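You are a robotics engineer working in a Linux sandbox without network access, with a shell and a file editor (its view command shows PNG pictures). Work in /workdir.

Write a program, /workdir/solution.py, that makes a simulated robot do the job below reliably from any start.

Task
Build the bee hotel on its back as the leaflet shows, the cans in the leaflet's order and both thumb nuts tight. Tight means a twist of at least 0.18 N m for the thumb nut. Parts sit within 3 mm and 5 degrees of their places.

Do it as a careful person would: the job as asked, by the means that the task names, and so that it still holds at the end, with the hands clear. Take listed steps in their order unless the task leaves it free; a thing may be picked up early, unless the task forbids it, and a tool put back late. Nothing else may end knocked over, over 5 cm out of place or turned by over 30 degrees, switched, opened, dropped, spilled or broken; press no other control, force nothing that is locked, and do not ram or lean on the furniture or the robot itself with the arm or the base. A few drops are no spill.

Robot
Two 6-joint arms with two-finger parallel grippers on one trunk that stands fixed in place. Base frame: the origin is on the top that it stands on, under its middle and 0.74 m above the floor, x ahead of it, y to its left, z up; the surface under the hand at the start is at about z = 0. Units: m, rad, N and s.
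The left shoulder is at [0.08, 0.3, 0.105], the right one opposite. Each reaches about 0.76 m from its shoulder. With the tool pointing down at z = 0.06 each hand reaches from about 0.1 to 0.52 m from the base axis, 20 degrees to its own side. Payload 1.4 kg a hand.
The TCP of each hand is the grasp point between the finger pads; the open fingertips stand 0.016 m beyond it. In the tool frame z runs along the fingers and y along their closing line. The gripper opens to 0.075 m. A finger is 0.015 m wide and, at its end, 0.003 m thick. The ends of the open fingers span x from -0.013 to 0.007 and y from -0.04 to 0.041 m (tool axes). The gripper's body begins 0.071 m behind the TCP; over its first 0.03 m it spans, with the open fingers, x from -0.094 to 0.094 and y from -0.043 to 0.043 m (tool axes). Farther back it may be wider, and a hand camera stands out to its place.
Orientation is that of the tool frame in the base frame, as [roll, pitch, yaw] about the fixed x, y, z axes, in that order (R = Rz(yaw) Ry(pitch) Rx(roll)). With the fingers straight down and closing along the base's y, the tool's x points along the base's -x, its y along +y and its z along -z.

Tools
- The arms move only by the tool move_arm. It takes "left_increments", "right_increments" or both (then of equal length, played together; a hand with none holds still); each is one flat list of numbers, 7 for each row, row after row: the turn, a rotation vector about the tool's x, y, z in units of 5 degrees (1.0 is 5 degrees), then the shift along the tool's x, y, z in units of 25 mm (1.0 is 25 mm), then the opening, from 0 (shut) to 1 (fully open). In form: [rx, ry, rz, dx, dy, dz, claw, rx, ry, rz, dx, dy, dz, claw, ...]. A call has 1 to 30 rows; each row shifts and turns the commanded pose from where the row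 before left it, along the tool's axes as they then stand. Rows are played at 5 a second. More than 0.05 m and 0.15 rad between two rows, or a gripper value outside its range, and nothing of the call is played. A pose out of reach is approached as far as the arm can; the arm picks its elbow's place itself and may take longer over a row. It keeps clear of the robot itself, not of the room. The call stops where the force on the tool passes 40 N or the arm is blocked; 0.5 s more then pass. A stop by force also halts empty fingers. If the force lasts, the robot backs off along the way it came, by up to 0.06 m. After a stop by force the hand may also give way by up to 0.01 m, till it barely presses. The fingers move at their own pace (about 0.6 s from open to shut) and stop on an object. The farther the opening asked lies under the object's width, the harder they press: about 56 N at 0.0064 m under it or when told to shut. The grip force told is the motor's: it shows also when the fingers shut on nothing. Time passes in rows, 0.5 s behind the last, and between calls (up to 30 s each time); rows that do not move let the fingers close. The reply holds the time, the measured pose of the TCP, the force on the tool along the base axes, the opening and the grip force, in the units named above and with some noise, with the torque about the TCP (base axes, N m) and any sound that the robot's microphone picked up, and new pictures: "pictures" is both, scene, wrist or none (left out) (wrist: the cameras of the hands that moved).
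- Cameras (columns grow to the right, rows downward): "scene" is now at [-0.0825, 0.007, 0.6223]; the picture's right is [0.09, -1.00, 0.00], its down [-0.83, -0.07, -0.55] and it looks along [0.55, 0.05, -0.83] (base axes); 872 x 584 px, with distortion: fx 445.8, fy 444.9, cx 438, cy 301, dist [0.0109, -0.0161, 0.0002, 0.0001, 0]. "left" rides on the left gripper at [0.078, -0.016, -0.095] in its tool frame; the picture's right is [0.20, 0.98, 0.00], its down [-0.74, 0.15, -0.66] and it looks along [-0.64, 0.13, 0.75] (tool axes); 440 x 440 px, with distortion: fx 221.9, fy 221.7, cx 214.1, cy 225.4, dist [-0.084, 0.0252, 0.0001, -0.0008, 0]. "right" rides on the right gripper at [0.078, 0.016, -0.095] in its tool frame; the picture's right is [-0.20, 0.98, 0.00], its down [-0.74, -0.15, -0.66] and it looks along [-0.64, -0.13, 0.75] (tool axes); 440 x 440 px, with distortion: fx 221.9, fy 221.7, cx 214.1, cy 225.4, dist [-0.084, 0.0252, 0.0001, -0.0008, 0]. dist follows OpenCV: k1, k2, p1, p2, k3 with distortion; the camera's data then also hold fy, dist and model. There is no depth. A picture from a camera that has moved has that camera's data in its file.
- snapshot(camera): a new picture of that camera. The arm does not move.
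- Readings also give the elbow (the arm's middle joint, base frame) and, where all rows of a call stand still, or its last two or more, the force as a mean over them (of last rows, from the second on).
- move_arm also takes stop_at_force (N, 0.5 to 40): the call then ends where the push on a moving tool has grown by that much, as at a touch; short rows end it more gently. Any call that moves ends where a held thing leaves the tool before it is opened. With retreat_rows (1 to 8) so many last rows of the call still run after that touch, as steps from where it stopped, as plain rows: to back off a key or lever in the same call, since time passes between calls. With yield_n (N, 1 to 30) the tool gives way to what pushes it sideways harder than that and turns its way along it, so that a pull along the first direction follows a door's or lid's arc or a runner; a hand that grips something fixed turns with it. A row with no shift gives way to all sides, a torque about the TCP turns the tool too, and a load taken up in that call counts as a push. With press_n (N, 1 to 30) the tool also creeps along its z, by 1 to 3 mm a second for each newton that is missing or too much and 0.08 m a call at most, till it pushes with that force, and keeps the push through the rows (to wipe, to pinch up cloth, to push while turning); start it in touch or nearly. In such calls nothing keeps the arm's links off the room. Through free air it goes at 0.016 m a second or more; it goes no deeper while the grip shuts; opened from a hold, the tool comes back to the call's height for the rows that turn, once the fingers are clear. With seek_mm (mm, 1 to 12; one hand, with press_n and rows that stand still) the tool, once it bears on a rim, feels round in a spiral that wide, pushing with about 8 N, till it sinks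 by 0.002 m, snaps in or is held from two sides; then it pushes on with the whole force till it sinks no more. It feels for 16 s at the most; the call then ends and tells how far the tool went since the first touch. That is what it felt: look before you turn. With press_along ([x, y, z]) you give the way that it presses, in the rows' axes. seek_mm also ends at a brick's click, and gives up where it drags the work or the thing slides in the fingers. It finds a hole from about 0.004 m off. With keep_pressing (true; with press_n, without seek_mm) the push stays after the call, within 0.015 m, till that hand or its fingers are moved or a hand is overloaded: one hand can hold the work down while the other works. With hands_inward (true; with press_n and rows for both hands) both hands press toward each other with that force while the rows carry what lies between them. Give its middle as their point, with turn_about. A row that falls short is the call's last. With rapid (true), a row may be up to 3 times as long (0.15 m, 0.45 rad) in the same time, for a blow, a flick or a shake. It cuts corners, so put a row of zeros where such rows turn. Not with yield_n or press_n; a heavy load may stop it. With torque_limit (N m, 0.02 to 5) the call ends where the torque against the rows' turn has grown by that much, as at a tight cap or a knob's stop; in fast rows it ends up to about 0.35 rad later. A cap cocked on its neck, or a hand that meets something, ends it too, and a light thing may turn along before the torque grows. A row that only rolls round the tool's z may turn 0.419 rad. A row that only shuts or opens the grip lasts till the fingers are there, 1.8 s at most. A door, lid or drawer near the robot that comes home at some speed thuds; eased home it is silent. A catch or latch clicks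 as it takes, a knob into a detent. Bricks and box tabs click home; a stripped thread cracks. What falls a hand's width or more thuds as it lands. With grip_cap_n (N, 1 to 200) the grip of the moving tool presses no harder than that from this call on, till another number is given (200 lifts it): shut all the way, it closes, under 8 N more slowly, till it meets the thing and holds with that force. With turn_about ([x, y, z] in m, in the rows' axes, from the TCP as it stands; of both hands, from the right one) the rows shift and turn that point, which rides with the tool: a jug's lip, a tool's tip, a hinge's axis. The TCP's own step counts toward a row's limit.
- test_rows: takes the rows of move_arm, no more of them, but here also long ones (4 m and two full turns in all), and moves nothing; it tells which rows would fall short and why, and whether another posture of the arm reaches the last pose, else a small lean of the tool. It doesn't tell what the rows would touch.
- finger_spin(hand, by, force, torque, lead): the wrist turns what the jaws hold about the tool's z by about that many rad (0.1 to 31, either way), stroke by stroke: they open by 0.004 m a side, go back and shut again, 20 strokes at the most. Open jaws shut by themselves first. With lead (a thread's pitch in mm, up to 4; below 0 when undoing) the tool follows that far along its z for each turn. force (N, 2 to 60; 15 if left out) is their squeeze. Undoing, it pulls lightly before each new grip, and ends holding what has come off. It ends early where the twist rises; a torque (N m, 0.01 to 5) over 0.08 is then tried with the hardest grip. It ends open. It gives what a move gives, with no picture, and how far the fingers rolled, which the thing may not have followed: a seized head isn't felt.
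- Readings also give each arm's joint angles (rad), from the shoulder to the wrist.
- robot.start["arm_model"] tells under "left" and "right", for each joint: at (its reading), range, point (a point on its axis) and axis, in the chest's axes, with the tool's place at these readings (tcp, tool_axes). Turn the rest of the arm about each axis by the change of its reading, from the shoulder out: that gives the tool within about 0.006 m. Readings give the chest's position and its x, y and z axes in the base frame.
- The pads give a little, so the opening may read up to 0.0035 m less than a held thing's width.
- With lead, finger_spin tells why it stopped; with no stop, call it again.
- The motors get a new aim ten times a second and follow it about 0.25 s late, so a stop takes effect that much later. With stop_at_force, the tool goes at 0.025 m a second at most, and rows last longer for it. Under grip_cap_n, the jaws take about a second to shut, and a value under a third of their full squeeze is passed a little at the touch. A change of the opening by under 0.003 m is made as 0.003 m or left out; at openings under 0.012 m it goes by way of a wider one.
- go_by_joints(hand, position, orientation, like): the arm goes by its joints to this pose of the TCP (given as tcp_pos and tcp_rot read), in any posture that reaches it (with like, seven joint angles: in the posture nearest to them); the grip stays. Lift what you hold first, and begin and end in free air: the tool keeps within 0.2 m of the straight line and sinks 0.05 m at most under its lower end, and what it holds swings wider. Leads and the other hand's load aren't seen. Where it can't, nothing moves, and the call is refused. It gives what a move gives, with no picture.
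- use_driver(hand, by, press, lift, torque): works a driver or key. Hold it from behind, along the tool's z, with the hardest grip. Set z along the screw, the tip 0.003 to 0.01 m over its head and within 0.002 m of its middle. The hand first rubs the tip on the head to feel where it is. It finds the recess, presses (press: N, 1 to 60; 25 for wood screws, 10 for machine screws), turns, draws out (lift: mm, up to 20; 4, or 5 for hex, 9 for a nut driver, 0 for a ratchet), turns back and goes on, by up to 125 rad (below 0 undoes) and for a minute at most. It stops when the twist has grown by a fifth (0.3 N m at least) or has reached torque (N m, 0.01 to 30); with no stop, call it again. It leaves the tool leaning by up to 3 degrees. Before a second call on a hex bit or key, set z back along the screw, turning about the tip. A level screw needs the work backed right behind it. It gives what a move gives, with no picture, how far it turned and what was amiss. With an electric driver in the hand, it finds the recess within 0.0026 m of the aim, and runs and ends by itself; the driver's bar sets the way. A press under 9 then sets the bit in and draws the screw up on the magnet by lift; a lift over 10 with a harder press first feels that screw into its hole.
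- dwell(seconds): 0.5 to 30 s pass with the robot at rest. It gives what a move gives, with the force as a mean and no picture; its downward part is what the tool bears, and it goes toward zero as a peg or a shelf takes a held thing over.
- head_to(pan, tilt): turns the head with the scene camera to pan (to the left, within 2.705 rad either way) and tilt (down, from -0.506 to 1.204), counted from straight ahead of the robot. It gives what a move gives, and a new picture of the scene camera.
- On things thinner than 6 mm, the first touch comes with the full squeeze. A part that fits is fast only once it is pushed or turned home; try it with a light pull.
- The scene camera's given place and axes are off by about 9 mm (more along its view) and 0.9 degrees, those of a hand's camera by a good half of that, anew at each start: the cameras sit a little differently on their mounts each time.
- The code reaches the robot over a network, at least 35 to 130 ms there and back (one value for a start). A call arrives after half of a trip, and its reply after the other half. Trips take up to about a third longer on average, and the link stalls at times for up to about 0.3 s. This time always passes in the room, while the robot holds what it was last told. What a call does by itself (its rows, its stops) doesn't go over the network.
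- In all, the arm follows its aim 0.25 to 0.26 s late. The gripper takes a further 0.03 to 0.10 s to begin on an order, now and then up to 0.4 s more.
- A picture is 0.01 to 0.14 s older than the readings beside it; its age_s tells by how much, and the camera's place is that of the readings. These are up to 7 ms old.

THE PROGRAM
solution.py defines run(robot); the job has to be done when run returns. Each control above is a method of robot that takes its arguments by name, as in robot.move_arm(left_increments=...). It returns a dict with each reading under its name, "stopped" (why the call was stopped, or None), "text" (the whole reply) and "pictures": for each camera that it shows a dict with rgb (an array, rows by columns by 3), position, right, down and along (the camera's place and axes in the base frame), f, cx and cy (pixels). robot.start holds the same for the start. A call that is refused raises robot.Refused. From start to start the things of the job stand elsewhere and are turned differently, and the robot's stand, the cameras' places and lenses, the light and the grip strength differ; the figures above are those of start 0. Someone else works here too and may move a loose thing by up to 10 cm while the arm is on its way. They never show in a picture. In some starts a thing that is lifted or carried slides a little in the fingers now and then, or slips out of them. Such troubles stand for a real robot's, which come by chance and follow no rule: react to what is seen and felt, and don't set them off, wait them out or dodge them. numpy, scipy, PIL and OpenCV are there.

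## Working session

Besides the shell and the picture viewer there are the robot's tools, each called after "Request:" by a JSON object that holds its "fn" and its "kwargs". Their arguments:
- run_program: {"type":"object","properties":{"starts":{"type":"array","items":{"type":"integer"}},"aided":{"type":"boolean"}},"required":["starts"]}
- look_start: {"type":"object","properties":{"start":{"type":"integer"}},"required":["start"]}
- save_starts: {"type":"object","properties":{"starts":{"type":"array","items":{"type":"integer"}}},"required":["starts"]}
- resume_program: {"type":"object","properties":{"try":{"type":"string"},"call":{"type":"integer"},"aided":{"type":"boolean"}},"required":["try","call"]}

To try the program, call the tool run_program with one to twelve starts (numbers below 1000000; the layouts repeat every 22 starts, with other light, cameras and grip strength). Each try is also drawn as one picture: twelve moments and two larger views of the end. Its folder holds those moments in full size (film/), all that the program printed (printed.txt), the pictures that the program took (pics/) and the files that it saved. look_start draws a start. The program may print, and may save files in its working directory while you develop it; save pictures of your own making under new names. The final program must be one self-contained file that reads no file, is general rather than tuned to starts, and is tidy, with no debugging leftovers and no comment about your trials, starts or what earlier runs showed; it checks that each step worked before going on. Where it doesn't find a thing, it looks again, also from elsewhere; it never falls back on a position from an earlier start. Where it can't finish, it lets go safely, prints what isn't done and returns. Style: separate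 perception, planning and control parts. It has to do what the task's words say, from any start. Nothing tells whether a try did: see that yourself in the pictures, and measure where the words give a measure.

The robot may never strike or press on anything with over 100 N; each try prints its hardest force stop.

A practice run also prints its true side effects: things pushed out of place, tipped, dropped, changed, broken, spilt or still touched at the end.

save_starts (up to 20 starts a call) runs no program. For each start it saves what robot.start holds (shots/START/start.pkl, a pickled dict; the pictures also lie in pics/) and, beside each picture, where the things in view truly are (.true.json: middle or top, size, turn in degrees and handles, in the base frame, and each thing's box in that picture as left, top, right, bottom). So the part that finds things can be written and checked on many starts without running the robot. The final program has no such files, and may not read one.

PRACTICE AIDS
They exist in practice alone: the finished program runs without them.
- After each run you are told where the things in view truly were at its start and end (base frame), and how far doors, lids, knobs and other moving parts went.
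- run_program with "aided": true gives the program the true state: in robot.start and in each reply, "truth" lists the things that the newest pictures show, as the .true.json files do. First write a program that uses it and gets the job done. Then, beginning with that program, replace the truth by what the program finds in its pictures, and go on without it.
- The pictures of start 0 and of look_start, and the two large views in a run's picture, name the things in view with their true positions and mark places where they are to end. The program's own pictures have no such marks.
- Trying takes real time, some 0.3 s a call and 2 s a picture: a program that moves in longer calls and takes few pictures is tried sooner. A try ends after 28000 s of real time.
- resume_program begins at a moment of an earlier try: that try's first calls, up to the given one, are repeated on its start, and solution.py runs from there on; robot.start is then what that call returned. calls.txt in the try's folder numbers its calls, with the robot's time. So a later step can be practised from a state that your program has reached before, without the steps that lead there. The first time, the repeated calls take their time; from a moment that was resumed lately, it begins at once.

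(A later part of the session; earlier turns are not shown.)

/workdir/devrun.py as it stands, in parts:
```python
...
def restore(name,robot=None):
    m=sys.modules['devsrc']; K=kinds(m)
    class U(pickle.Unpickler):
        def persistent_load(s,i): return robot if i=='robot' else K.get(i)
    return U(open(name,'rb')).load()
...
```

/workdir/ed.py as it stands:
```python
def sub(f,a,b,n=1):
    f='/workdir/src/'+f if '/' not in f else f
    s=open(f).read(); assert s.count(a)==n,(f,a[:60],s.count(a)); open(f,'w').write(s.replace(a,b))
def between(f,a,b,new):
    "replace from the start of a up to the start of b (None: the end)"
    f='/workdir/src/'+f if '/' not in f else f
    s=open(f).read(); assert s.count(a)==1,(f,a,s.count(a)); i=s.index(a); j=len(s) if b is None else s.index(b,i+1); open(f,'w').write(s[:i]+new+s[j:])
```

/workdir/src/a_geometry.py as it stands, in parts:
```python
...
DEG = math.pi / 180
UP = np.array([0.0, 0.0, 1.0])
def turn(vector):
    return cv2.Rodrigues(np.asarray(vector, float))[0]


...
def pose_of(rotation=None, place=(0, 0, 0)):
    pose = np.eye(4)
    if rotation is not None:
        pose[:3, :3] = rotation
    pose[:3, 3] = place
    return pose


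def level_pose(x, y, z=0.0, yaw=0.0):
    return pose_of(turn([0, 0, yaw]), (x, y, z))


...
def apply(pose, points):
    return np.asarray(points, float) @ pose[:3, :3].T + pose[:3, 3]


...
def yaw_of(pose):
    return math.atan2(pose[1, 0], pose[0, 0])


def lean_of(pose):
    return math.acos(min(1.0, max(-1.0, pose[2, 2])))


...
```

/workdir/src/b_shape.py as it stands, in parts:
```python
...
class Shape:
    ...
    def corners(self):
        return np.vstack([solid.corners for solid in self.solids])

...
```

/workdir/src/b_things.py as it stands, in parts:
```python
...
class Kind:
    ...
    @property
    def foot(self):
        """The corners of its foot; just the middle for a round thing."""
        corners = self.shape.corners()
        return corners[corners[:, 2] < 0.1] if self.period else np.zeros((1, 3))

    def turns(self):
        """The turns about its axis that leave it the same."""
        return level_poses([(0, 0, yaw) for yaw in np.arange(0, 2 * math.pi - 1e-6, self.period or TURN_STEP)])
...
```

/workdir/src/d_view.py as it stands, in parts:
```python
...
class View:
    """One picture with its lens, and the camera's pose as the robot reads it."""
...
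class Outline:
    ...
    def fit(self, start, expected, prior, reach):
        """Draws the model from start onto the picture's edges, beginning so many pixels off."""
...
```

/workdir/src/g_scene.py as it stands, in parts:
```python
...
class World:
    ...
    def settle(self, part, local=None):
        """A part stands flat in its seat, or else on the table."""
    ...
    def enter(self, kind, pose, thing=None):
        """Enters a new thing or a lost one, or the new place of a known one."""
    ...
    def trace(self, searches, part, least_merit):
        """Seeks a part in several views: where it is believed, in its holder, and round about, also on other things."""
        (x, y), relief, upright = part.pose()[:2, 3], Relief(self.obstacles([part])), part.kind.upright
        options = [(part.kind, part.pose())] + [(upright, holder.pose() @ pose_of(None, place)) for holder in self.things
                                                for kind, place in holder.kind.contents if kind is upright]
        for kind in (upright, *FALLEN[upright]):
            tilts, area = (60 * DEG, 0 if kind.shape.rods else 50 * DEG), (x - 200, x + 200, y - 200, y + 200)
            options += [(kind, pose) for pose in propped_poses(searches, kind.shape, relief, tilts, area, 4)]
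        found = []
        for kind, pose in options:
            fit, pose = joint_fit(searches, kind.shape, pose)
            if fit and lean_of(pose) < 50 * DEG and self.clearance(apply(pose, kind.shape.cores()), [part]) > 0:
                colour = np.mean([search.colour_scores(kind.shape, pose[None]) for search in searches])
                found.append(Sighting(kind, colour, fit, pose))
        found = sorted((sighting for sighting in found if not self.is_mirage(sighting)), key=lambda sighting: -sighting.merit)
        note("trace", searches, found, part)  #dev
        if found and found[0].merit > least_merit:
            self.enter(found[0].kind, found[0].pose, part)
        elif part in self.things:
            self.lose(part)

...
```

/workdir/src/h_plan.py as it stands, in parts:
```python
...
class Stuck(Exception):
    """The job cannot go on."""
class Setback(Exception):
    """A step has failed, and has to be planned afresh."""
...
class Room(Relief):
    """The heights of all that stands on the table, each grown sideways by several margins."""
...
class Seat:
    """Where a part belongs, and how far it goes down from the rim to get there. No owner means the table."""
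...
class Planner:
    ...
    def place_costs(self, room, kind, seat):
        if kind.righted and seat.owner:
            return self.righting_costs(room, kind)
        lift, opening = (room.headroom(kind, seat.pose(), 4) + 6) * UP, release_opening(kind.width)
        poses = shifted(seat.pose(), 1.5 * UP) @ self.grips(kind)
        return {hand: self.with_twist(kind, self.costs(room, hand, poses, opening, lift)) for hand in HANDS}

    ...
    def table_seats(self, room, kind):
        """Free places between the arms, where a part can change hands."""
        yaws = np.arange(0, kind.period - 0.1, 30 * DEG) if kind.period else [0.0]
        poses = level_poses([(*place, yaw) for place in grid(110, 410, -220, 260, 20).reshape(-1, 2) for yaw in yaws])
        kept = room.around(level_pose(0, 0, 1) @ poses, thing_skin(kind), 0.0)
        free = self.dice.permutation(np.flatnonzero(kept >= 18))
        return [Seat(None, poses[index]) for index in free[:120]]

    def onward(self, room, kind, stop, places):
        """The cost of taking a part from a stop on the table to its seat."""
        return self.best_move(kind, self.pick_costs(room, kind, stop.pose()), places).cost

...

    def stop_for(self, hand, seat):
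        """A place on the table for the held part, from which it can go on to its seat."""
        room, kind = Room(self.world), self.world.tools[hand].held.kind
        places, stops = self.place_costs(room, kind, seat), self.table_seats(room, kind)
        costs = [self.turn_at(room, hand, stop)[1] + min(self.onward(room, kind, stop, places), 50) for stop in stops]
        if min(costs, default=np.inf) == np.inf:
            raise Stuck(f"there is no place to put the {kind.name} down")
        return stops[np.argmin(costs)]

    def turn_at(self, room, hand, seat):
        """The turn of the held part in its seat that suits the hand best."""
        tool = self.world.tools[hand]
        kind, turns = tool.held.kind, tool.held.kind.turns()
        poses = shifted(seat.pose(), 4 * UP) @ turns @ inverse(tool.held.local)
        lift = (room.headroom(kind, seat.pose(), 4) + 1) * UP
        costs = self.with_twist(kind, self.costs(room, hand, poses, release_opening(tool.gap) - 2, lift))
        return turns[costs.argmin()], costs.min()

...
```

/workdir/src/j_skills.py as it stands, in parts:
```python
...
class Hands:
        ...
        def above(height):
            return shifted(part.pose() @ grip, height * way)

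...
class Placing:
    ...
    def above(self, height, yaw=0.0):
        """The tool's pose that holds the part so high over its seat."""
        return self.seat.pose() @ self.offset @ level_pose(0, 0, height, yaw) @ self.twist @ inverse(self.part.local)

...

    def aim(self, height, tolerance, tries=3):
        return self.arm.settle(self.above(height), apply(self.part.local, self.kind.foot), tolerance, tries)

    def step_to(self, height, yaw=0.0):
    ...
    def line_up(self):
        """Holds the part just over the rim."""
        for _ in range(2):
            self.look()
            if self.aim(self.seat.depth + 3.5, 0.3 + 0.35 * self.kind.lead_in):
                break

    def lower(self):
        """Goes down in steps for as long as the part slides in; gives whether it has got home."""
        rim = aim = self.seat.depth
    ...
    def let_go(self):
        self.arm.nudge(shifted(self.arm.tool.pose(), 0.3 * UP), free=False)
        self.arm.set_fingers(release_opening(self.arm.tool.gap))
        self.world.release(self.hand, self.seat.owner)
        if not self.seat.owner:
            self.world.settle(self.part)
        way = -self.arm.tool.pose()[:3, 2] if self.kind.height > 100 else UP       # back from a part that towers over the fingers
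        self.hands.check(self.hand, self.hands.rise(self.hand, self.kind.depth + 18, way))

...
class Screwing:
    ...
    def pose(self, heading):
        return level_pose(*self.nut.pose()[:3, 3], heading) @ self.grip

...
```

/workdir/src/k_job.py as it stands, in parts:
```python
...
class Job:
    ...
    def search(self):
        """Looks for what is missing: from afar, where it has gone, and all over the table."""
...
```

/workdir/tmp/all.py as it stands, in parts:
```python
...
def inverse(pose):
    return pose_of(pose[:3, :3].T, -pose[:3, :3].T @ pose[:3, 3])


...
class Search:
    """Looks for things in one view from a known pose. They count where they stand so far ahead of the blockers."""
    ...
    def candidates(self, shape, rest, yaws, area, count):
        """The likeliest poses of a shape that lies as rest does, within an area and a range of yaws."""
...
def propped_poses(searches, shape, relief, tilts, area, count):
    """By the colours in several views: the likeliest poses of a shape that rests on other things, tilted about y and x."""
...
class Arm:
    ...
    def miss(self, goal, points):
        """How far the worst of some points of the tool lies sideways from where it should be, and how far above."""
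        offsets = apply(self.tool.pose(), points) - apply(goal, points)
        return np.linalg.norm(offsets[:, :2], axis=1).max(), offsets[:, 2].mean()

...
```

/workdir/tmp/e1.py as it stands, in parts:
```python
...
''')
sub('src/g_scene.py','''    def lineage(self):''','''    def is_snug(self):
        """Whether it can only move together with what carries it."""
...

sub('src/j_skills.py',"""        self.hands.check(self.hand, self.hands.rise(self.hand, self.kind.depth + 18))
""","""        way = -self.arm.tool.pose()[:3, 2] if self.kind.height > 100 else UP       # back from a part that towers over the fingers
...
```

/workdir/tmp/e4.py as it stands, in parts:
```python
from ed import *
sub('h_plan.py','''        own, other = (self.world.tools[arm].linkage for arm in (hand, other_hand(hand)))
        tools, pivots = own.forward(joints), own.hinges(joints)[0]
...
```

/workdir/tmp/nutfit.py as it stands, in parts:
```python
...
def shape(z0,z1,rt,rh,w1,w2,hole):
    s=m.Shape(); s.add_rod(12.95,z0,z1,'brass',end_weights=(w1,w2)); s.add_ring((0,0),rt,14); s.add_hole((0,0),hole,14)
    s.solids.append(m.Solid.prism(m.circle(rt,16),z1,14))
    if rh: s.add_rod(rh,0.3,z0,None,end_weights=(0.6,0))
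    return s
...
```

```bash
cd /workdir && cat > tmp/e2.py <<'EOF'
from ed import *
sub('j_skills.py','''            if self.aim(self.seat.depth + 3.5, 0.3 + 0.35 * self.kind.lead_in):
                break
''','''            if self.aim(self.seat.depth + 3.5, 0.3 + 0.35 * self.kind.lead_in):
                return
        if self.seat.owner and self.arm.miss(self.above(0), self.foot())[0] > 3 + self.kind.lead_in:
            raise Setback(f"the {self.kind.name} cannot be lined up with its seat")
''')
sub('j_skills.py','''    def aim(self, height, tolerance, tries=3):
        return self.arm.settle(self.above(height), apply(self.part.local, self.kind.foot), tolerance, tries)
''','''    def foot(self):
        """In the tool's axes."""
        return apply(self.part.local, self.kind.foot)

    def aim(self, height, tolerance, tries=3):
        return self.arm.settle(self.above(height), self.foot(), tolerance, tries)
''')
sub('j_skills.py','''        if not self.seat.owner:
            self.world.settle(self.part)
''','''        if lean_of(self.seat.local) > DEG:
            self.world.enter(self.kind, level_pose(*self.seat.local[:2, 3], 0, yaw_of(self.part.local)), self.part)
        elif not self.seat.owner:
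            self.world.settle(self.part)
''')
between('h_plan.py','    def stop_for(self','    def turn_at(self','''    def stop_for(self, hand, seat):
        """A place on the table for the held part, from which it can go on to its seat. It is let go aslant if it must."""
        room, part = Room(self.world), self.world.tools[hand].held
        places, stops = self.place_costs(room, part.kind, seat), self.table_seats(room, part.kind)
        for slant in (0, 15, -15, 30, -30):
            rotation = turn(slant * DEG * part.local[1, :3])
            aslant = pose_of(rotation, -(part.kind.shape.corners() @ rotation[2]).min() * UP)
            costs = np.array([self.turn_at(room, hand, Seat(None, stop.local @ aslant))[1] for stop in stops])
            for index in np.flatnonzero(costs < np.inf):
                costs[index] += min(self.onward(room, part.kind, stops[index], places), 50)
            if costs.min(initial=np.inf) < np.inf:
                return Seat(None, stops[costs.argmin()].local @ aslant)
        raise Stuck(f"there is no place to put the {part.kind.name} down")

''')
sub('g_scene.py','''            options += [(kind, pose) for pose in propped_poses(searches, kind.shape, relief, tilts, area, 4)]
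''','''            options += [(kind, pose) for pose in propped_poses(searches, kind.shape, relief, tilts, area, 4)]
            options += [(kind, pose) for search in searches[::2] for _, pose in
                        search.candidates(kind.shape, np.eye(4), (0, kind.period), area, 2)]
''')
EOF
PYTHONPATH=. python3 tmp/e2.py; grep -n "def turn\b" -A4 src/a_geometry.py; grep -n "def lean_of" -A4 src/a_geometry.py; sed -n '/^def restore/,/^def droppy/p' devrun.py | head -50; ls runs/047_start2/tr; sed -n 60,96p src/d_view.py
```

```text
23:def turn(vector):
24-    return cv2.Rodrigues(np.asarray(vector, float))[0]
25-
26-
27-def turn_vector(matrix):
107:def lean_of(pose):
108-    return math.acos(min(1.0, max(-1.0, pose[2, 2])))
109-
110-
111-def circle(radius, count, centre=(0, 0)):
def restore(name,robot=None):
    m=sys.modules['devsrc']; K=kinds(m)
    class U(pickle.Unpickler):
        def persistent_load(s,i): return robot if i=='robot' else K.get(i)
    return U(open(name,'rb')).load()
def checkpoint(job):
    os.makedirs('cp',exist_ok=True); save(job,'cp/%d.pkl'%L.calls,job.link.robot); L.w('checkpoint')
def resume(robot,run,call):
    job=restore('/workdir/runs/%s/cp/%d.pkl'%(run,call),robot); L.world=job.world; L.calls=call; return job
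def load(path=None):
    G['note']=note; G['__name__']='devsrc'
    import types; m=types.ModuleType('devsrc'); sys.modules['devsrc']=m
    src=''.join(open(f).read() for f in sorted(glob.glob('/workdir/src/*.py')))
    if path: src=open(path).read()
    open('all.py','w').write(src); m.note=note
    exec(compile(src,os.path.abspath('all.py'),'exec'),m.__dict__); G.update(m.__dict__); return m
def finish():
    L.flush(); pickle.dump(L.record,open('record.pkl','wb')); print('calls',L.calls,'clock',L.clock,'real %.0f'%(time.time()-L.t0),'cpu %.0f'%time.process_time())
def droppy(m,chance,seed=0,most=99):
129.pkl
149.pkl
172.pkl
195.pkl
215.pkl
234.pkl
255.pkl
289.pkl
301.pkl
321.pkl
342.pkl
356.pkl
387.pkl
393.pkl
422.pkl
453.pkl
465.pkl
485.pkl
504.pkl
520.pkl
526.pkl
53.pkl
546.pkl
83.pkl
        return np.stack([x * gain + 2 * p1 * x * y + p2 * (r2 + 2 * x * x),
                         y * gain + 2 * p2 * x * y + p1 * (r2 + 2 * y * y)], -1) * self.focal + self.centre

    def rays(self, pixels):
        pixels = np.asarray(pixels, float)
        rays = np.concatenate([(pixels - self.centre) / self.focal, np.ones(pixels.shape[:-1] + (1,))], -1)
        for _ in range(8):
            rays[..., :2] += (pixels - self.project(rays)) / self.focal
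        return rays

    def shows(self, points, pixels=None, border=3):
        pixels = self.project(points) if pixels is None else pixels
        ahead = points[..., 2] > np.maximum(10, 0.55 * np.linalg.norm(points[..., :2], axis=-1))
        return ahead & (pixels > border).all(-1) & (pixels < self.size - 1 - border).all(-1)

    def coarse_rays(self):
        """The rays of every other column and row."""
        return self.rays(grid(0, self.size[0] - 1, 0, self.size[1] - 1, 2))

    def tints(self):
        return np.log(cv2.GaussianBlur(self.image, (0, 0), 0.7) + 6) @ np.float32([[0, 1, 0], [1, -1, -1], [0, 0, 1]])

    def likeness(self, paint):
        """For each pixel, from 0 to 1, how surely it shows this paint and not the table."""
        def kernel(name):
            mean, deviation = np.float32(PAINTS[name])
            return 1 / (1 + (((self.tints - self.table_tint - mean) / deviation) ** 2).sum(-1) / 6) ** 4

        if paint not in self.likenesses:
            own = kernel(paint)
            self.likenesses[paint] = own if paint == "table" else own / (own + self.likeness("table") + 0.04)
        return self.likenesses[paint]

    def gradient(self, blur):
        """The colour gradients along columns and rows, relative to the local brightness."""
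```

```bash
cd /workdir && sed -n 38,58p src/d_view.py; cat > an48.py <<'EOF'
import sys,os,time,numpy as np,devrun
os.chdir('/workdir/tmp'); m=devrun.load(); 
def note(what,*a):
    if what=='trace': print('   ',len(a[0]),*['%s %.2f/%.2f %s'%(x.kind.name.split()[-1],x.colour,x.fit.score,devrun.ps(x.pose)) for x in a[1][:2]])
m.note=note
def load(f):
    w,ss=devrun.restore(f); out=[]
    for cam,d,toc,bl in ss:
        v=m.View.__new__(m.View); v.__dict__.update(d); v.camera=cam; v.image=d['rgb'].astype(np.float32); v.gradients={}; v.likenesses={}
        out.append(m.Search(v,m.inverse(toc),bl,2))
    return w,out
if __name__=='__main__':
  for c in sys.argv[2:]:
    w,ss=load(f'/workdir/runs/{sys.argv[1]}/tr/{c}.pkl'); part=(w.lost or [t for t in w.things if t.has_fallen])[0]
    t=time.time(); print(c,part.kind.name,devrun.ps(part.pose())); w.trace(ss,part,-0.05); print('    %.1f s'%(time.time()-t))
EOF
python3 an48.py 047_start2 53 83 195 255 289 356 393 422
```

```text
    """One picture with its lens, and the camera's pose as the robot reads it."""

    def __init__(self, camera, picture):
        self.camera = camera
        self.rgb = np.asarray(picture["rgb"])[..., :3]
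        self.image = self.rgb.astype(np.float32)
        self.size = np.array(self.rgb.shape[1::-1])
        self.focal = np.array([picture["f"], picture.get("fy", picture["f"])], float)
        self.centre = np.array([picture["cx"], picture["cy"]], float)
        self.lens = np.array(picture.get("dist", np.zeros(5)), float)
        axes = np.array([picture["right"], picture["down"], picture["along"]]).T
        self.read_pose = pose_of(Rotation.from_matrix(axes).as_matrix(), np.array(picture["position"]) * 1000)
        self.gradients, self.likenesses = {}, {}
        self.table_tint = None

    def project(self, points):
        """Pixels of points that are given in the camera's axes."""
        depth = np.maximum(points[..., 2], 1.0)
        x, y = np.clip(points[..., 0] / depth, -2, 2), np.clip(points[..., 1] / depth, -2, 2)
        k1, k2, p1, p2, k3 = self.lens
        r2 = x * x + y * y
53 divider (493.7 324.0 138.3 y-1.8 l12.7)
    3 side 0.84/0.63 (515.9 322.5 18.4 y-112.3 l11.4) divider 0.68/0.42 (537.9 301.3 6.6 y-18.9 l40.0)
    8.8 s
83 divider on its side (552.6 327.3 0.0 y85.3 l0.0)
    3 side 0.59/0.55 (538.8 320.4 4.7 y83.7 l17.4) divider 0.54/0.51 (532.1 322.0 -3.0 y175.6 l37.9)
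    7.9 s
195 divider on its side (523.2 176.2 0.0 y-91.4 l0.0)
    5 side 0.60/0.50 (528.1 128.6 -2.2 y87.9 l23.0) side 0.60/0.50 (527.8 128.6 -2.2 y87.9 l20.8)
    13.7 s
255 divider on its side (523.0 134.0 -0.0 y-91.3 l0.0)
    5 divider 0.58/0.48 (542.0 168.3 -0.7 y178.0 l39.7) divider 0.35/0.42 (509.6 173.8 3.1 y-3.8 l4.2)
    12.2 s
289 divider (503.2 171.1 0.0 y178.3 l0.0)
    5 side 0.56/0.40 (527.8 211.6 4.0 y89.6 l19.2) divider 0.29/0.67 (296.4 127.0 -4.8 y177.9 l5.1)
    12.6 s
356 divider on its side (41.1 704.2 -0.0 y-179.8 l0.0)
    3 side 0.62/0.56 (55.4 706.0 5.8 y179.6 l24.1) divider 0.52/0.49 (-71.7 510.3 -2.2 y-179.9 l1.7)
    8.9 s
393 divider on its side (49.4 714.1 16.0 y177.5 l26.7)
    3 side 0.57/0.56 (60.2 705.2 6.3 y179.3 l22.9) side 0.53/0.53 (94.6 708.8 -2.4 y-179.9 l21.3)
    8.9 s
422 divider on its side (542.0 173.2 -0.0 y93.3 l0.0)
    5 side 0.58/0.51 (512.3 209.4 11.8 y-89.4 l3.3) side 0.39/0.41 (561.0 254.4 3.1 y83.8 l10.7)
    14.1 s
```

```bash
cd /workdir && ls && wc -l src/* && ls runs | tail -20 && cat tmp/droptest.py && cat tmp/dropdiv.py && cat build.py
```

```text
__pycache__
an1.py
an10.py
an11.py
an12.py
an13.py
an14.py
an15.py
an16.py
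an17.py
an18.py
an19.py
an2.py
an20.py
an21.py
an22.py
an23.py
an24.py
an25.py
an26.py
an27.py
an28.py
an29.py
an3.py
an30.py
an31.py
an32.py
an33.py
an34.py
an35.py
an36.py
an37.py
an38.py
an39.py
an4.py
an40.py
an41.py
an42.py
an43.py
an44.py
an45.py
an46.py
an47.py
an48.py
an5.py
an6.py
an7.py
an8.py
an9.py
ba.py
bak
build.py
crop.py
dev.py
devrun.py
ed.py
kin.py
lg.py
mkres.py
models_dev.py
mont.py
mv.py
off.py
offplan.py
offroute.py
ortho.py
pics
plot.py
replay.py
runs
shots
solution.py
src
start0
t1.py
t2.py
tmp
zoom.py
   153 src/a_geometry.py
   167 src/b_shape.py
   300 src/b_things.py
    80 src/c_linkage.py
   230 src/d_view.py
   130 src/e_search.py
   179 src/f_world.py
   416 src/g_scene.py
   421 src/h_plan.py
   146 src/i_control.py
   422 src/j_skills.py
   256 src/k_job.py
  2900 total
045_start36
045_start40
045_start41
045_start42
045_start43
045_start44
046_start27
046_start45
046_start46
046_start47
046_start48
046_start49
046_start50
046_start51
047_start0
047_start1
047_start10
047_start15
047_start2
047_start7
import sys; sys.path.insert(0,'/workdir')
import devrun, traceback, numpy as np
def run(robot):
    m=devrun.load(); L=devrun.L; m.print=lambda *a:None
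    try:
        job=m.Job(robot); w=job.world; job.survey(); job.lay_out_steps()
        devrun.droppy(m,{**{k.name:0.4 for k in m.FALLEN},'cane':0.06,'cork':0.15,'roof':0.9,'block':0.6},int(robot.start['left_tcp_pos'][0]*1e6+robot.start['right_tcp_pos'][2]*1e7)+1)
        for s in job.steps[-1][1]: s.tight=True
        try: job.build()
        except m.Stuck as e: L.w('SETBACK stuck',e); print('stuck',L.calls,e,job.left_to_do())
        job.withdraw()
    except Exception: print(traceback.format_exc(-3,False)[-700:])
    devrun.finish()
import sys; sys.path.insert(0,'/workdir')
import devrun, traceback, numpy as np
def run(robot):
    m=devrun.load(); L=devrun.L; m.print=lambda *a:None
    try:
        job=m.Job(robot); w=job.world; job.survey(); job.lay_out_steps()
        devrun.droppy(m,{'divider':1},int(robot.start['left_tcp_pos'][0]*1e6+robot.start['right_tcp_pos'][2]*1e7)+1,1)
        job.steps=[job.steps[0],(m.NUT,[])]
        try: job.build(); print('ok',L.calls)
        except m.Stuck as e: L.w('SETBACK stuck',e); print('stuck',L.calls,e,job.left_to_do())
        job.withdraw()
    except Exception: print(traceback.format_exc(-3,False)[-700:])
    devrun.finish()
"python3 build.py final|dev : writes solution.py"
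import sys,glob,re
src=''.join(open(f).read() for f in sorted(glob.glob('/workdir/src/*.py')))
if sys.argv[1]=='final':
    out=''.join(l for l in src.splitlines(True) if not l.rstrip().endswith('#dev'))
    assert 'note(' not in out
else:
    out='''import sys; sys.path.insert(0,'/workdir')
import devrun, traceback
def run(robot):
    m=devrun.load()
    try: m.run(robot)
    except Exception: print(traceback.format_exc(-3,False)[-700:])
    devrun.finish()
'''
open('/workdir/solution.py','w').write(out); print(len(out.splitlines()),'lines')
```

```bash
cd /workdir && cat src/a_geometry.py src/b_shape.py
```

```text
import functools
import itertools
import math
from dataclasses import dataclass, replace

import cv2
import numpy as np
from scipy import ndimage
from scipy.optimize import linear_sum_assignment
from scipy.sparse.csgraph import dijkstra
from scipy.spatial import ConvexHull
from scipy.spatial.transform import Rotation

# ======================================================================================
# Geometry. Lengths are in mm and angles in rad; a pose is a 4 x 4 matrix, and a twist
# is a small change of a pose in its own axes: three turns, then three shifts.
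# ======================================================================================

DEG = math.pi / 180
UP = np.array([0.0, 0.0, 1.0])


def turn(vector):
    return cv2.Rodrigues(np.asarray(vector, float))[0]


def turn_vector(matrix):
    return Rotation.from_matrix(matrix).as_rotvec()


def pose_of(rotation=None, place=(0, 0, 0)):
    pose = np.eye(4)
    if rotation is not None:
        pose[:3, :3] = rotation
    pose[:3, 3] = place
    return pose


def level_pose(x, y, z=0.0, yaw=0.0):
    return pose_of(turn([0, 0, yaw]), (x, y, z))


def level_poses(places):
    """Upright poses on the table for any stack of (x, y, yaw)."""
    x, y, yaw = np.moveaxis(np.asarray(places, float), -1, 0)
    poses = np.tile(np.eye(4), x.shape + (1, 1))
    poses[..., 0, 0], poses[..., 0, 1], poses[..., 0, 3] = np.cos(yaw), -np.sin(yaw), x
    poses[..., 1, 0], poses[..., 1, 1], poses[..., 1, 3] = np.sin(yaw), np.cos(yaw), y
    return poses


def inverse(pose):
    return pose_of(pose[:3, :3].T, -pose[:3, :3].T @ pose[:3, 3])


def apply(pose, points):
    return np.asarray(points, float) @ pose[:3, :3].T + pose[:3, 3]


def apply_each(poses, points):
    return points @ np.swapaxes(poses[..., :3, :3], -1, -2) + poses[..., None, :3, 3]


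def shifted(poses, shifts):
    poses = np.array(poses)
    poses[..., :3, 3] += shifts
    return poses


def twisted(pose, twist):
    return pose @ pose_of(turn(twist[:3]), twist[3:])


def twist_between(start, end):
    step = inverse(start) @ end
    return np.r_[turn_vector(step[:3, :3]), step[:3, 3]]


def skew(v):
    return np.array([[0, -v[2], v[1]], [v[2], 0, -v[0]], [-v[1], v[0], 0]])


def adjoint(pose):
    """Carries a twist from a child's axes to its parent's; pose is the child in the parent."""
    rotation = pose[:3, :3]
    return np.block([[rotation, np.zeros((3, 3))], [skew(pose[:3, 3]) @ rotation, rotation]])


def unit(vectors):
    return vectors / np.maximum(np.linalg.norm(vectors, axis=-1, keepdims=True), 1e-12)


def distance_to_segment(points, start, end):
    span, offsets = np.subtract(end, start), points - start
    shares = np.clip((offsets * span).sum(-1) / (span * span).sum(-1), 0, 1)
    return np.linalg.norm(offsets - shares[..., None] * span, axis=-1)


def wrap(angle, period=2 * math.pi):
    return (angle + period / 2) % period - period / 2


def yaw_of(pose):
    return math.atan2(pose[1, 0], pose[0, 0])


def lean_of(pose):
    return math.acos(min(1.0, max(-1.0, pose[2, 2])))


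def circle(radius, count, centre=(0, 0)):
    angles = np.arange(count) * 2 * math.pi / count
    return np.c_[np.cos(angles), np.sin(angles)] * radius + centre


def rectangle(x0, x1, y0, y1):
    return np.array([(x0, y0), (x1, y0), (x1, y1), (x0, y1)], float)


def grid(x0, x1, y0, y1, pitch):
    return np.stack(np.meshgrid(np.arange(x0, x1 + 1e-6, pitch), np.arange(y0, y1 + 1e-6, pitch)), -1)


def at_height(outline, z):
    outline = np.asarray(outline, float).reshape(-1, 2)
    return np.c_[outline, np.full(len(outline), float(z))]


class Solid:
    """A convex body, given by its corners."""

    def __init__(self, corners):
        self.corners = np.asarray(corners, float)
        self.planes = np.unique(ConvexHull(self.corners).equations.round(5), axis=0)
        self.centre = (self.corners.min(0) + self.corners.max(0)) / 2
        self.radius = np.linalg.norm(self.corners - self.centre, axis=1).max()

    @classmethod
    def prism(cls, outline, bottom, top):
        return cls(np.vstack([at_height(outline, bottom), at_height(outline, top)]))

    def distance(self, points):
        """A lower bound of the distance to each point; below zero inside."""
        return (points @ self.planes[:, :3].T + self.planes[:, 3]).max(-1)

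    def hides(self, eye, points, margin):
        """Whether the body, grown by margin, lies between the eye and each point."""
        gap = self.planes[:, :3] @ eye + self.planes[:, 3] - margin
        rate = (points - eye) @ self.planes[:, :3].T
        reach = -gap / np.where(np.abs(rate) < 1e-9, 1e-9, rate)
        enter = np.where(rate < 0, reach, 0).max(1)
        leave = np.where(rate >= 0, reach, 1).min(1)
        return np.maximum(enter, 0) < np.minimum(leave, 1)


def skin(solids, pitch):
    """Points about a pitch apart all over the faces of some solids."""
    points = [solid.corners for solid in solids]
    for solid in solids:
        for triangle in solid.corners[ConvexHull(solid.corners).simplices]:
            count = math.ceil(1.5 * np.ptp(triangle, axis=0).max() / pitch) + 1
            shares = np.array([(i, j, count - i - j) for i in range(count + 1) for j in range(count + 1 - i)])
            points.append(shares @ triangle / count)
    points = np.vstack(points)
    first = np.unique(np.round(points / pitch), axis=0, return_index=True)[1]
    return points[np.union1d(first, np.arange(sum(len(solid.corners) for solid in solids)))]


class Relief:
    """The height of the highest of some solids over each square mm of the table."""

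    CORNER, SIZE = np.array([-150, -800]), np.array([900, 1600])

    def __init__(self, placed):
        self.heights = np.zeros(self.SIZE, np.uint8)
        for solid, pose in placed:
            self.raise_to(solid, pose)

    def cells(self, points):
        return np.clip(points[..., :2] - (self.CORNER - 0.5), 0, self.SIZE - 1).astype(np.int32)

    def raise_to(self, solid, pose):
        corners = apply(pose, solid.corners)
        cells = self.cells(corners)
        low, high = cells.min(0), cells.max(0) + 1
        mask = np.zeros(high - low, np.uint8)
        cv2.fillConvexPoly(mask, cv2.convexHull(np.ascontiguousarray((cells - low)[:, ::-1])), 1)
        x, y = np.ogrid[low[0]:high[0], low[1]:high[1]]
        top = np.full(mask.shape, min(corners[:, 2].max(), 255))
        for a, b, c, d in solid.planes @ inverse(pose):
            if c > 0.3:
                top = np.minimum(top, -(a * (x + self.CORNER[0]) + b * (y + self.CORNER[1]) + d) / c)
        window = self.heights[low[0]:high[0], low[1]:high[1]]
        np.maximum(window, (np.maximum(top, 0) + 0.5).astype(np.uint8) * mask, out=window)

    def rested(self, poses, points):
        """The poses, each lowered till one of some points rests; and by how much its least supported side hangs free."""
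        points, poses, near = apply_each(poses, points).astype(np.float32), poses.copy(), np.ones((5, 5), np.uint8)
        cells = tuple(np.moveaxis(self.cells(points), -1, 0))
        rises = (cv2.erode(self.heights, near)[cells] - points[..., 2]).max(1)
        gaps = points[..., 2] + rises[:, None] - cv2.dilate(self.heights, near, iterations=2)[cells]
        offsets = points[..., :2] - points[..., :2].mean(1, keepdims=True)
        hangs = [np.where(offsets @ side > -1, gaps, np.inf).min(1) for side in np.float32(circle(1, 6))]
        poses[:, 2, 3] += rises
        return poses, np.max(hangs, 0).clip(0)


class Shape:
    """The model of a thing: convex solids, and the edges and coloured spots that a camera sees on it."""

    def __init__(self):
        self.solids, self.rods, self.strokes = [], [], []
        self.from_above = None      # a shape that takes its place for an eye on its axis
        self.spots, self.normals, self.paints = np.zeros((0, 3)), np.zeros((0, 3)), np.zeros(0, str)

    def add_spots(self, points, normals, paint):
        points = np.reshape(points, (-1, 3))
        self.spots = np.vstack([self.spots, points])
        self.normals = np.vstack([self.normals, np.broadcast_to(normals, points.shape)])
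        self.paints = np.r_[self.paints, [paint] * len(points)]

    def keep_spots(self, keep):
        self.spots, self.normals, self.paints = self.spots[keep], self.normals[keep], self.paints[keep]

    def add_line(self, start, end, weight=1.0):
        start, end = np.asarray(start, float), np.asarray(end, float)
        count = max(2, min(20, int(np.linalg.norm(end - start) / 4)))
        points = start + np.outer((np.arange(count) + 1) / (count + 1), end - start)
        self.strokes.append((points, np.tile(unit(end - start), (count, 1)), weight, 0))

    def add_path(self, corners, z, weight=1.0):
        corners = at_height(corners, z)
        for start, end in zip(corners, corners[1:]):
            self.add_line(start, end, weight)

    def add_ring(self, centre, radius, z, weight=1.0, dark=0):
        """dark is 1 for a hole seen from above and -1 for one seen from below."""
        spokes = circle(1, 12 if radius < 4.5 else 20 if radius < 15 else 36)
        tangents = at_height(spokes @ [[0, 1], [-1, 0]], 0)
        self.strokes.append((at_height(spokes * radius + centre, z), tangents, weight, dark))

    def add_hole(self, centre, radius, z, paint="hole"):
        self.add_ring(centre, radius, z, dark=1)
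        self.keep_spots(np.linalg.norm(self.spots - (*centre, z), axis=1) > radius + 1.5)
        self.add_spots(at_height(circle(radius * 0.35, 3, centre), z), UP, paint)

    def add_slab(self, outline, bottom, top, paint, pitch=20):
        """A prism with coloured spots, but without edges. The outline runs anticlockwise."""
        outline = np.asarray(outline, float)
        self.solids.append(Solid.prism(outline, bottom, top))
        centre = outline.mean(0)
        for start, end in zip(outline, np.roll(outline, -1, 0)):
            count = max(1, int(np.linalg.norm(end - start) / pitch))
            along = start + np.outer((np.arange(count) + 0.5) / count, end - start)
            outward = unit(end - start) @ [[0, -1], [1, 0]]
            self.add_spots(at_height(along - outward * min(4, (start - centre) @ outward), top), UP, paint)
            for share in (0.3, 0.75):
                self.add_spots(at_height(along, bottom + (top - bottom) * share), (*outward, 0), paint)

    def add_walls(self, outline, bottom, top, foot_weight=0.3):
        """The edges of a prism."""
        self.add_path([*outline, outline[0]], top)
        self.add_path([*outline, outline[0]], bottom, foot_weight)
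        for x, y in outline:
            self.add_line((x, y, bottom), (x, y, top))

    def add_box(self, depth, length, height, paint, foot=0.0, foot_weight=0.3, pitch=20):
        outline = rectangle(-depth / 2, depth / 2, -length / 2, length / 2)
        self.add_slab(outline, 0, height, paint, pitch)
        self.add_walls(outline, foot, height, foot_weight)

    def add_rod(self, radius, bottom, top, paint, end_paint=None, centre=(0, 0), end_weights=(0.6, 1.0)):
        self.solids.append(Solid.prism(circle(radius, 16, centre), bottom, top))
        self.rods.append((np.array([(*centre, bottom), (*centre, top)], float), radius))
        for z, weight in zip((bottom, top), end_weights):
            if weight:
                self.add_ring(centre, radius, z, weight)
        if paint:
            for share in np.linspace(0.15, 0.85, 3) if top - bottom > 20 else [0.5]:
                self.add_spots(at_height(circle(radius, 12, centre), bottom + (top - bottom) * share),
                               at_height(circle(1, 12), 0), paint)
            self.add_spots(at_height(circle(radius * 0.78, 10, centre), top), UP, end_paint or paint)

    def with_contents(self, contents):
        """This shape together with others, given as (shape, pose in it)."""
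        whole = Shape()
        for shape, pose in [(self, np.eye(4)), *contents]:
            whole.solids += [Solid(apply(pose, solid.corners)) for solid in shape.solids]
            whole.rods += [(apply(pose, ends), radius) for ends, radius in shape.rods]
            whole.strokes += [(apply(pose, points), tangents @ pose[:3, :3].T, weight, dark)
                              for points, tangents, weight, dark in shape.strokes]
            whole.spots = np.vstack([whole.spots, apply(pose, shape.spots)])
            whole.normals = np.vstack([whole.normals, shape.normals @ pose[:3, :3].T])
            whole.paints = np.r_[whole.paints, shape.paints]
        return whole

    def main_paint(self):
        paints, amounts = np.unique(self.paints, return_counts=True)
        return paints[amounts.argmax()]

    def corners(self):
        return np.vstack([solid.corners for solid in self.solids])

    def cores(self):
        return np.array([solid.centre for solid in self.solids])

    def edges(self, eye):
        """Points, tangents, weights, dark sides and stroke numbers of all edges, seen from eye."""
        strokes = list((self.from_above if self.from_above and unit(eye)[2] > 0.96 else self).strokes)
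        for (start, end), radius in self.rods:
            axis, count = unit(end - start), max(3, int(np.linalg.norm(end - start) / 4))
            away = np.cross(axis, np.cross(eye - start, axis))
            half = math.acos(min(1.0, radius / max(np.linalg.norm(away), 1e-6)))
            points = start + np.outer((np.arange(count) + 1) / (count + 1), end - start)
            for angle in (-half, half):
                strokes.append((points + radius * turn(angle * axis) @ unit(away), np.tile(axis, (count, 1)), 1.0, 0))
        sizes = [len(stroke[0]) for stroke in strokes]
        return (np.vstack([stroke[0] for stroke in strokes]), np.vstack([stroke[1] for stroke in strokes]),
                np.repeat([stroke[2] for stroke in strokes], sizes),
                np.repeat([stroke[3] for stroke in strokes], sizes), np.repeat(np.arange(len(strokes)), sizes))
```

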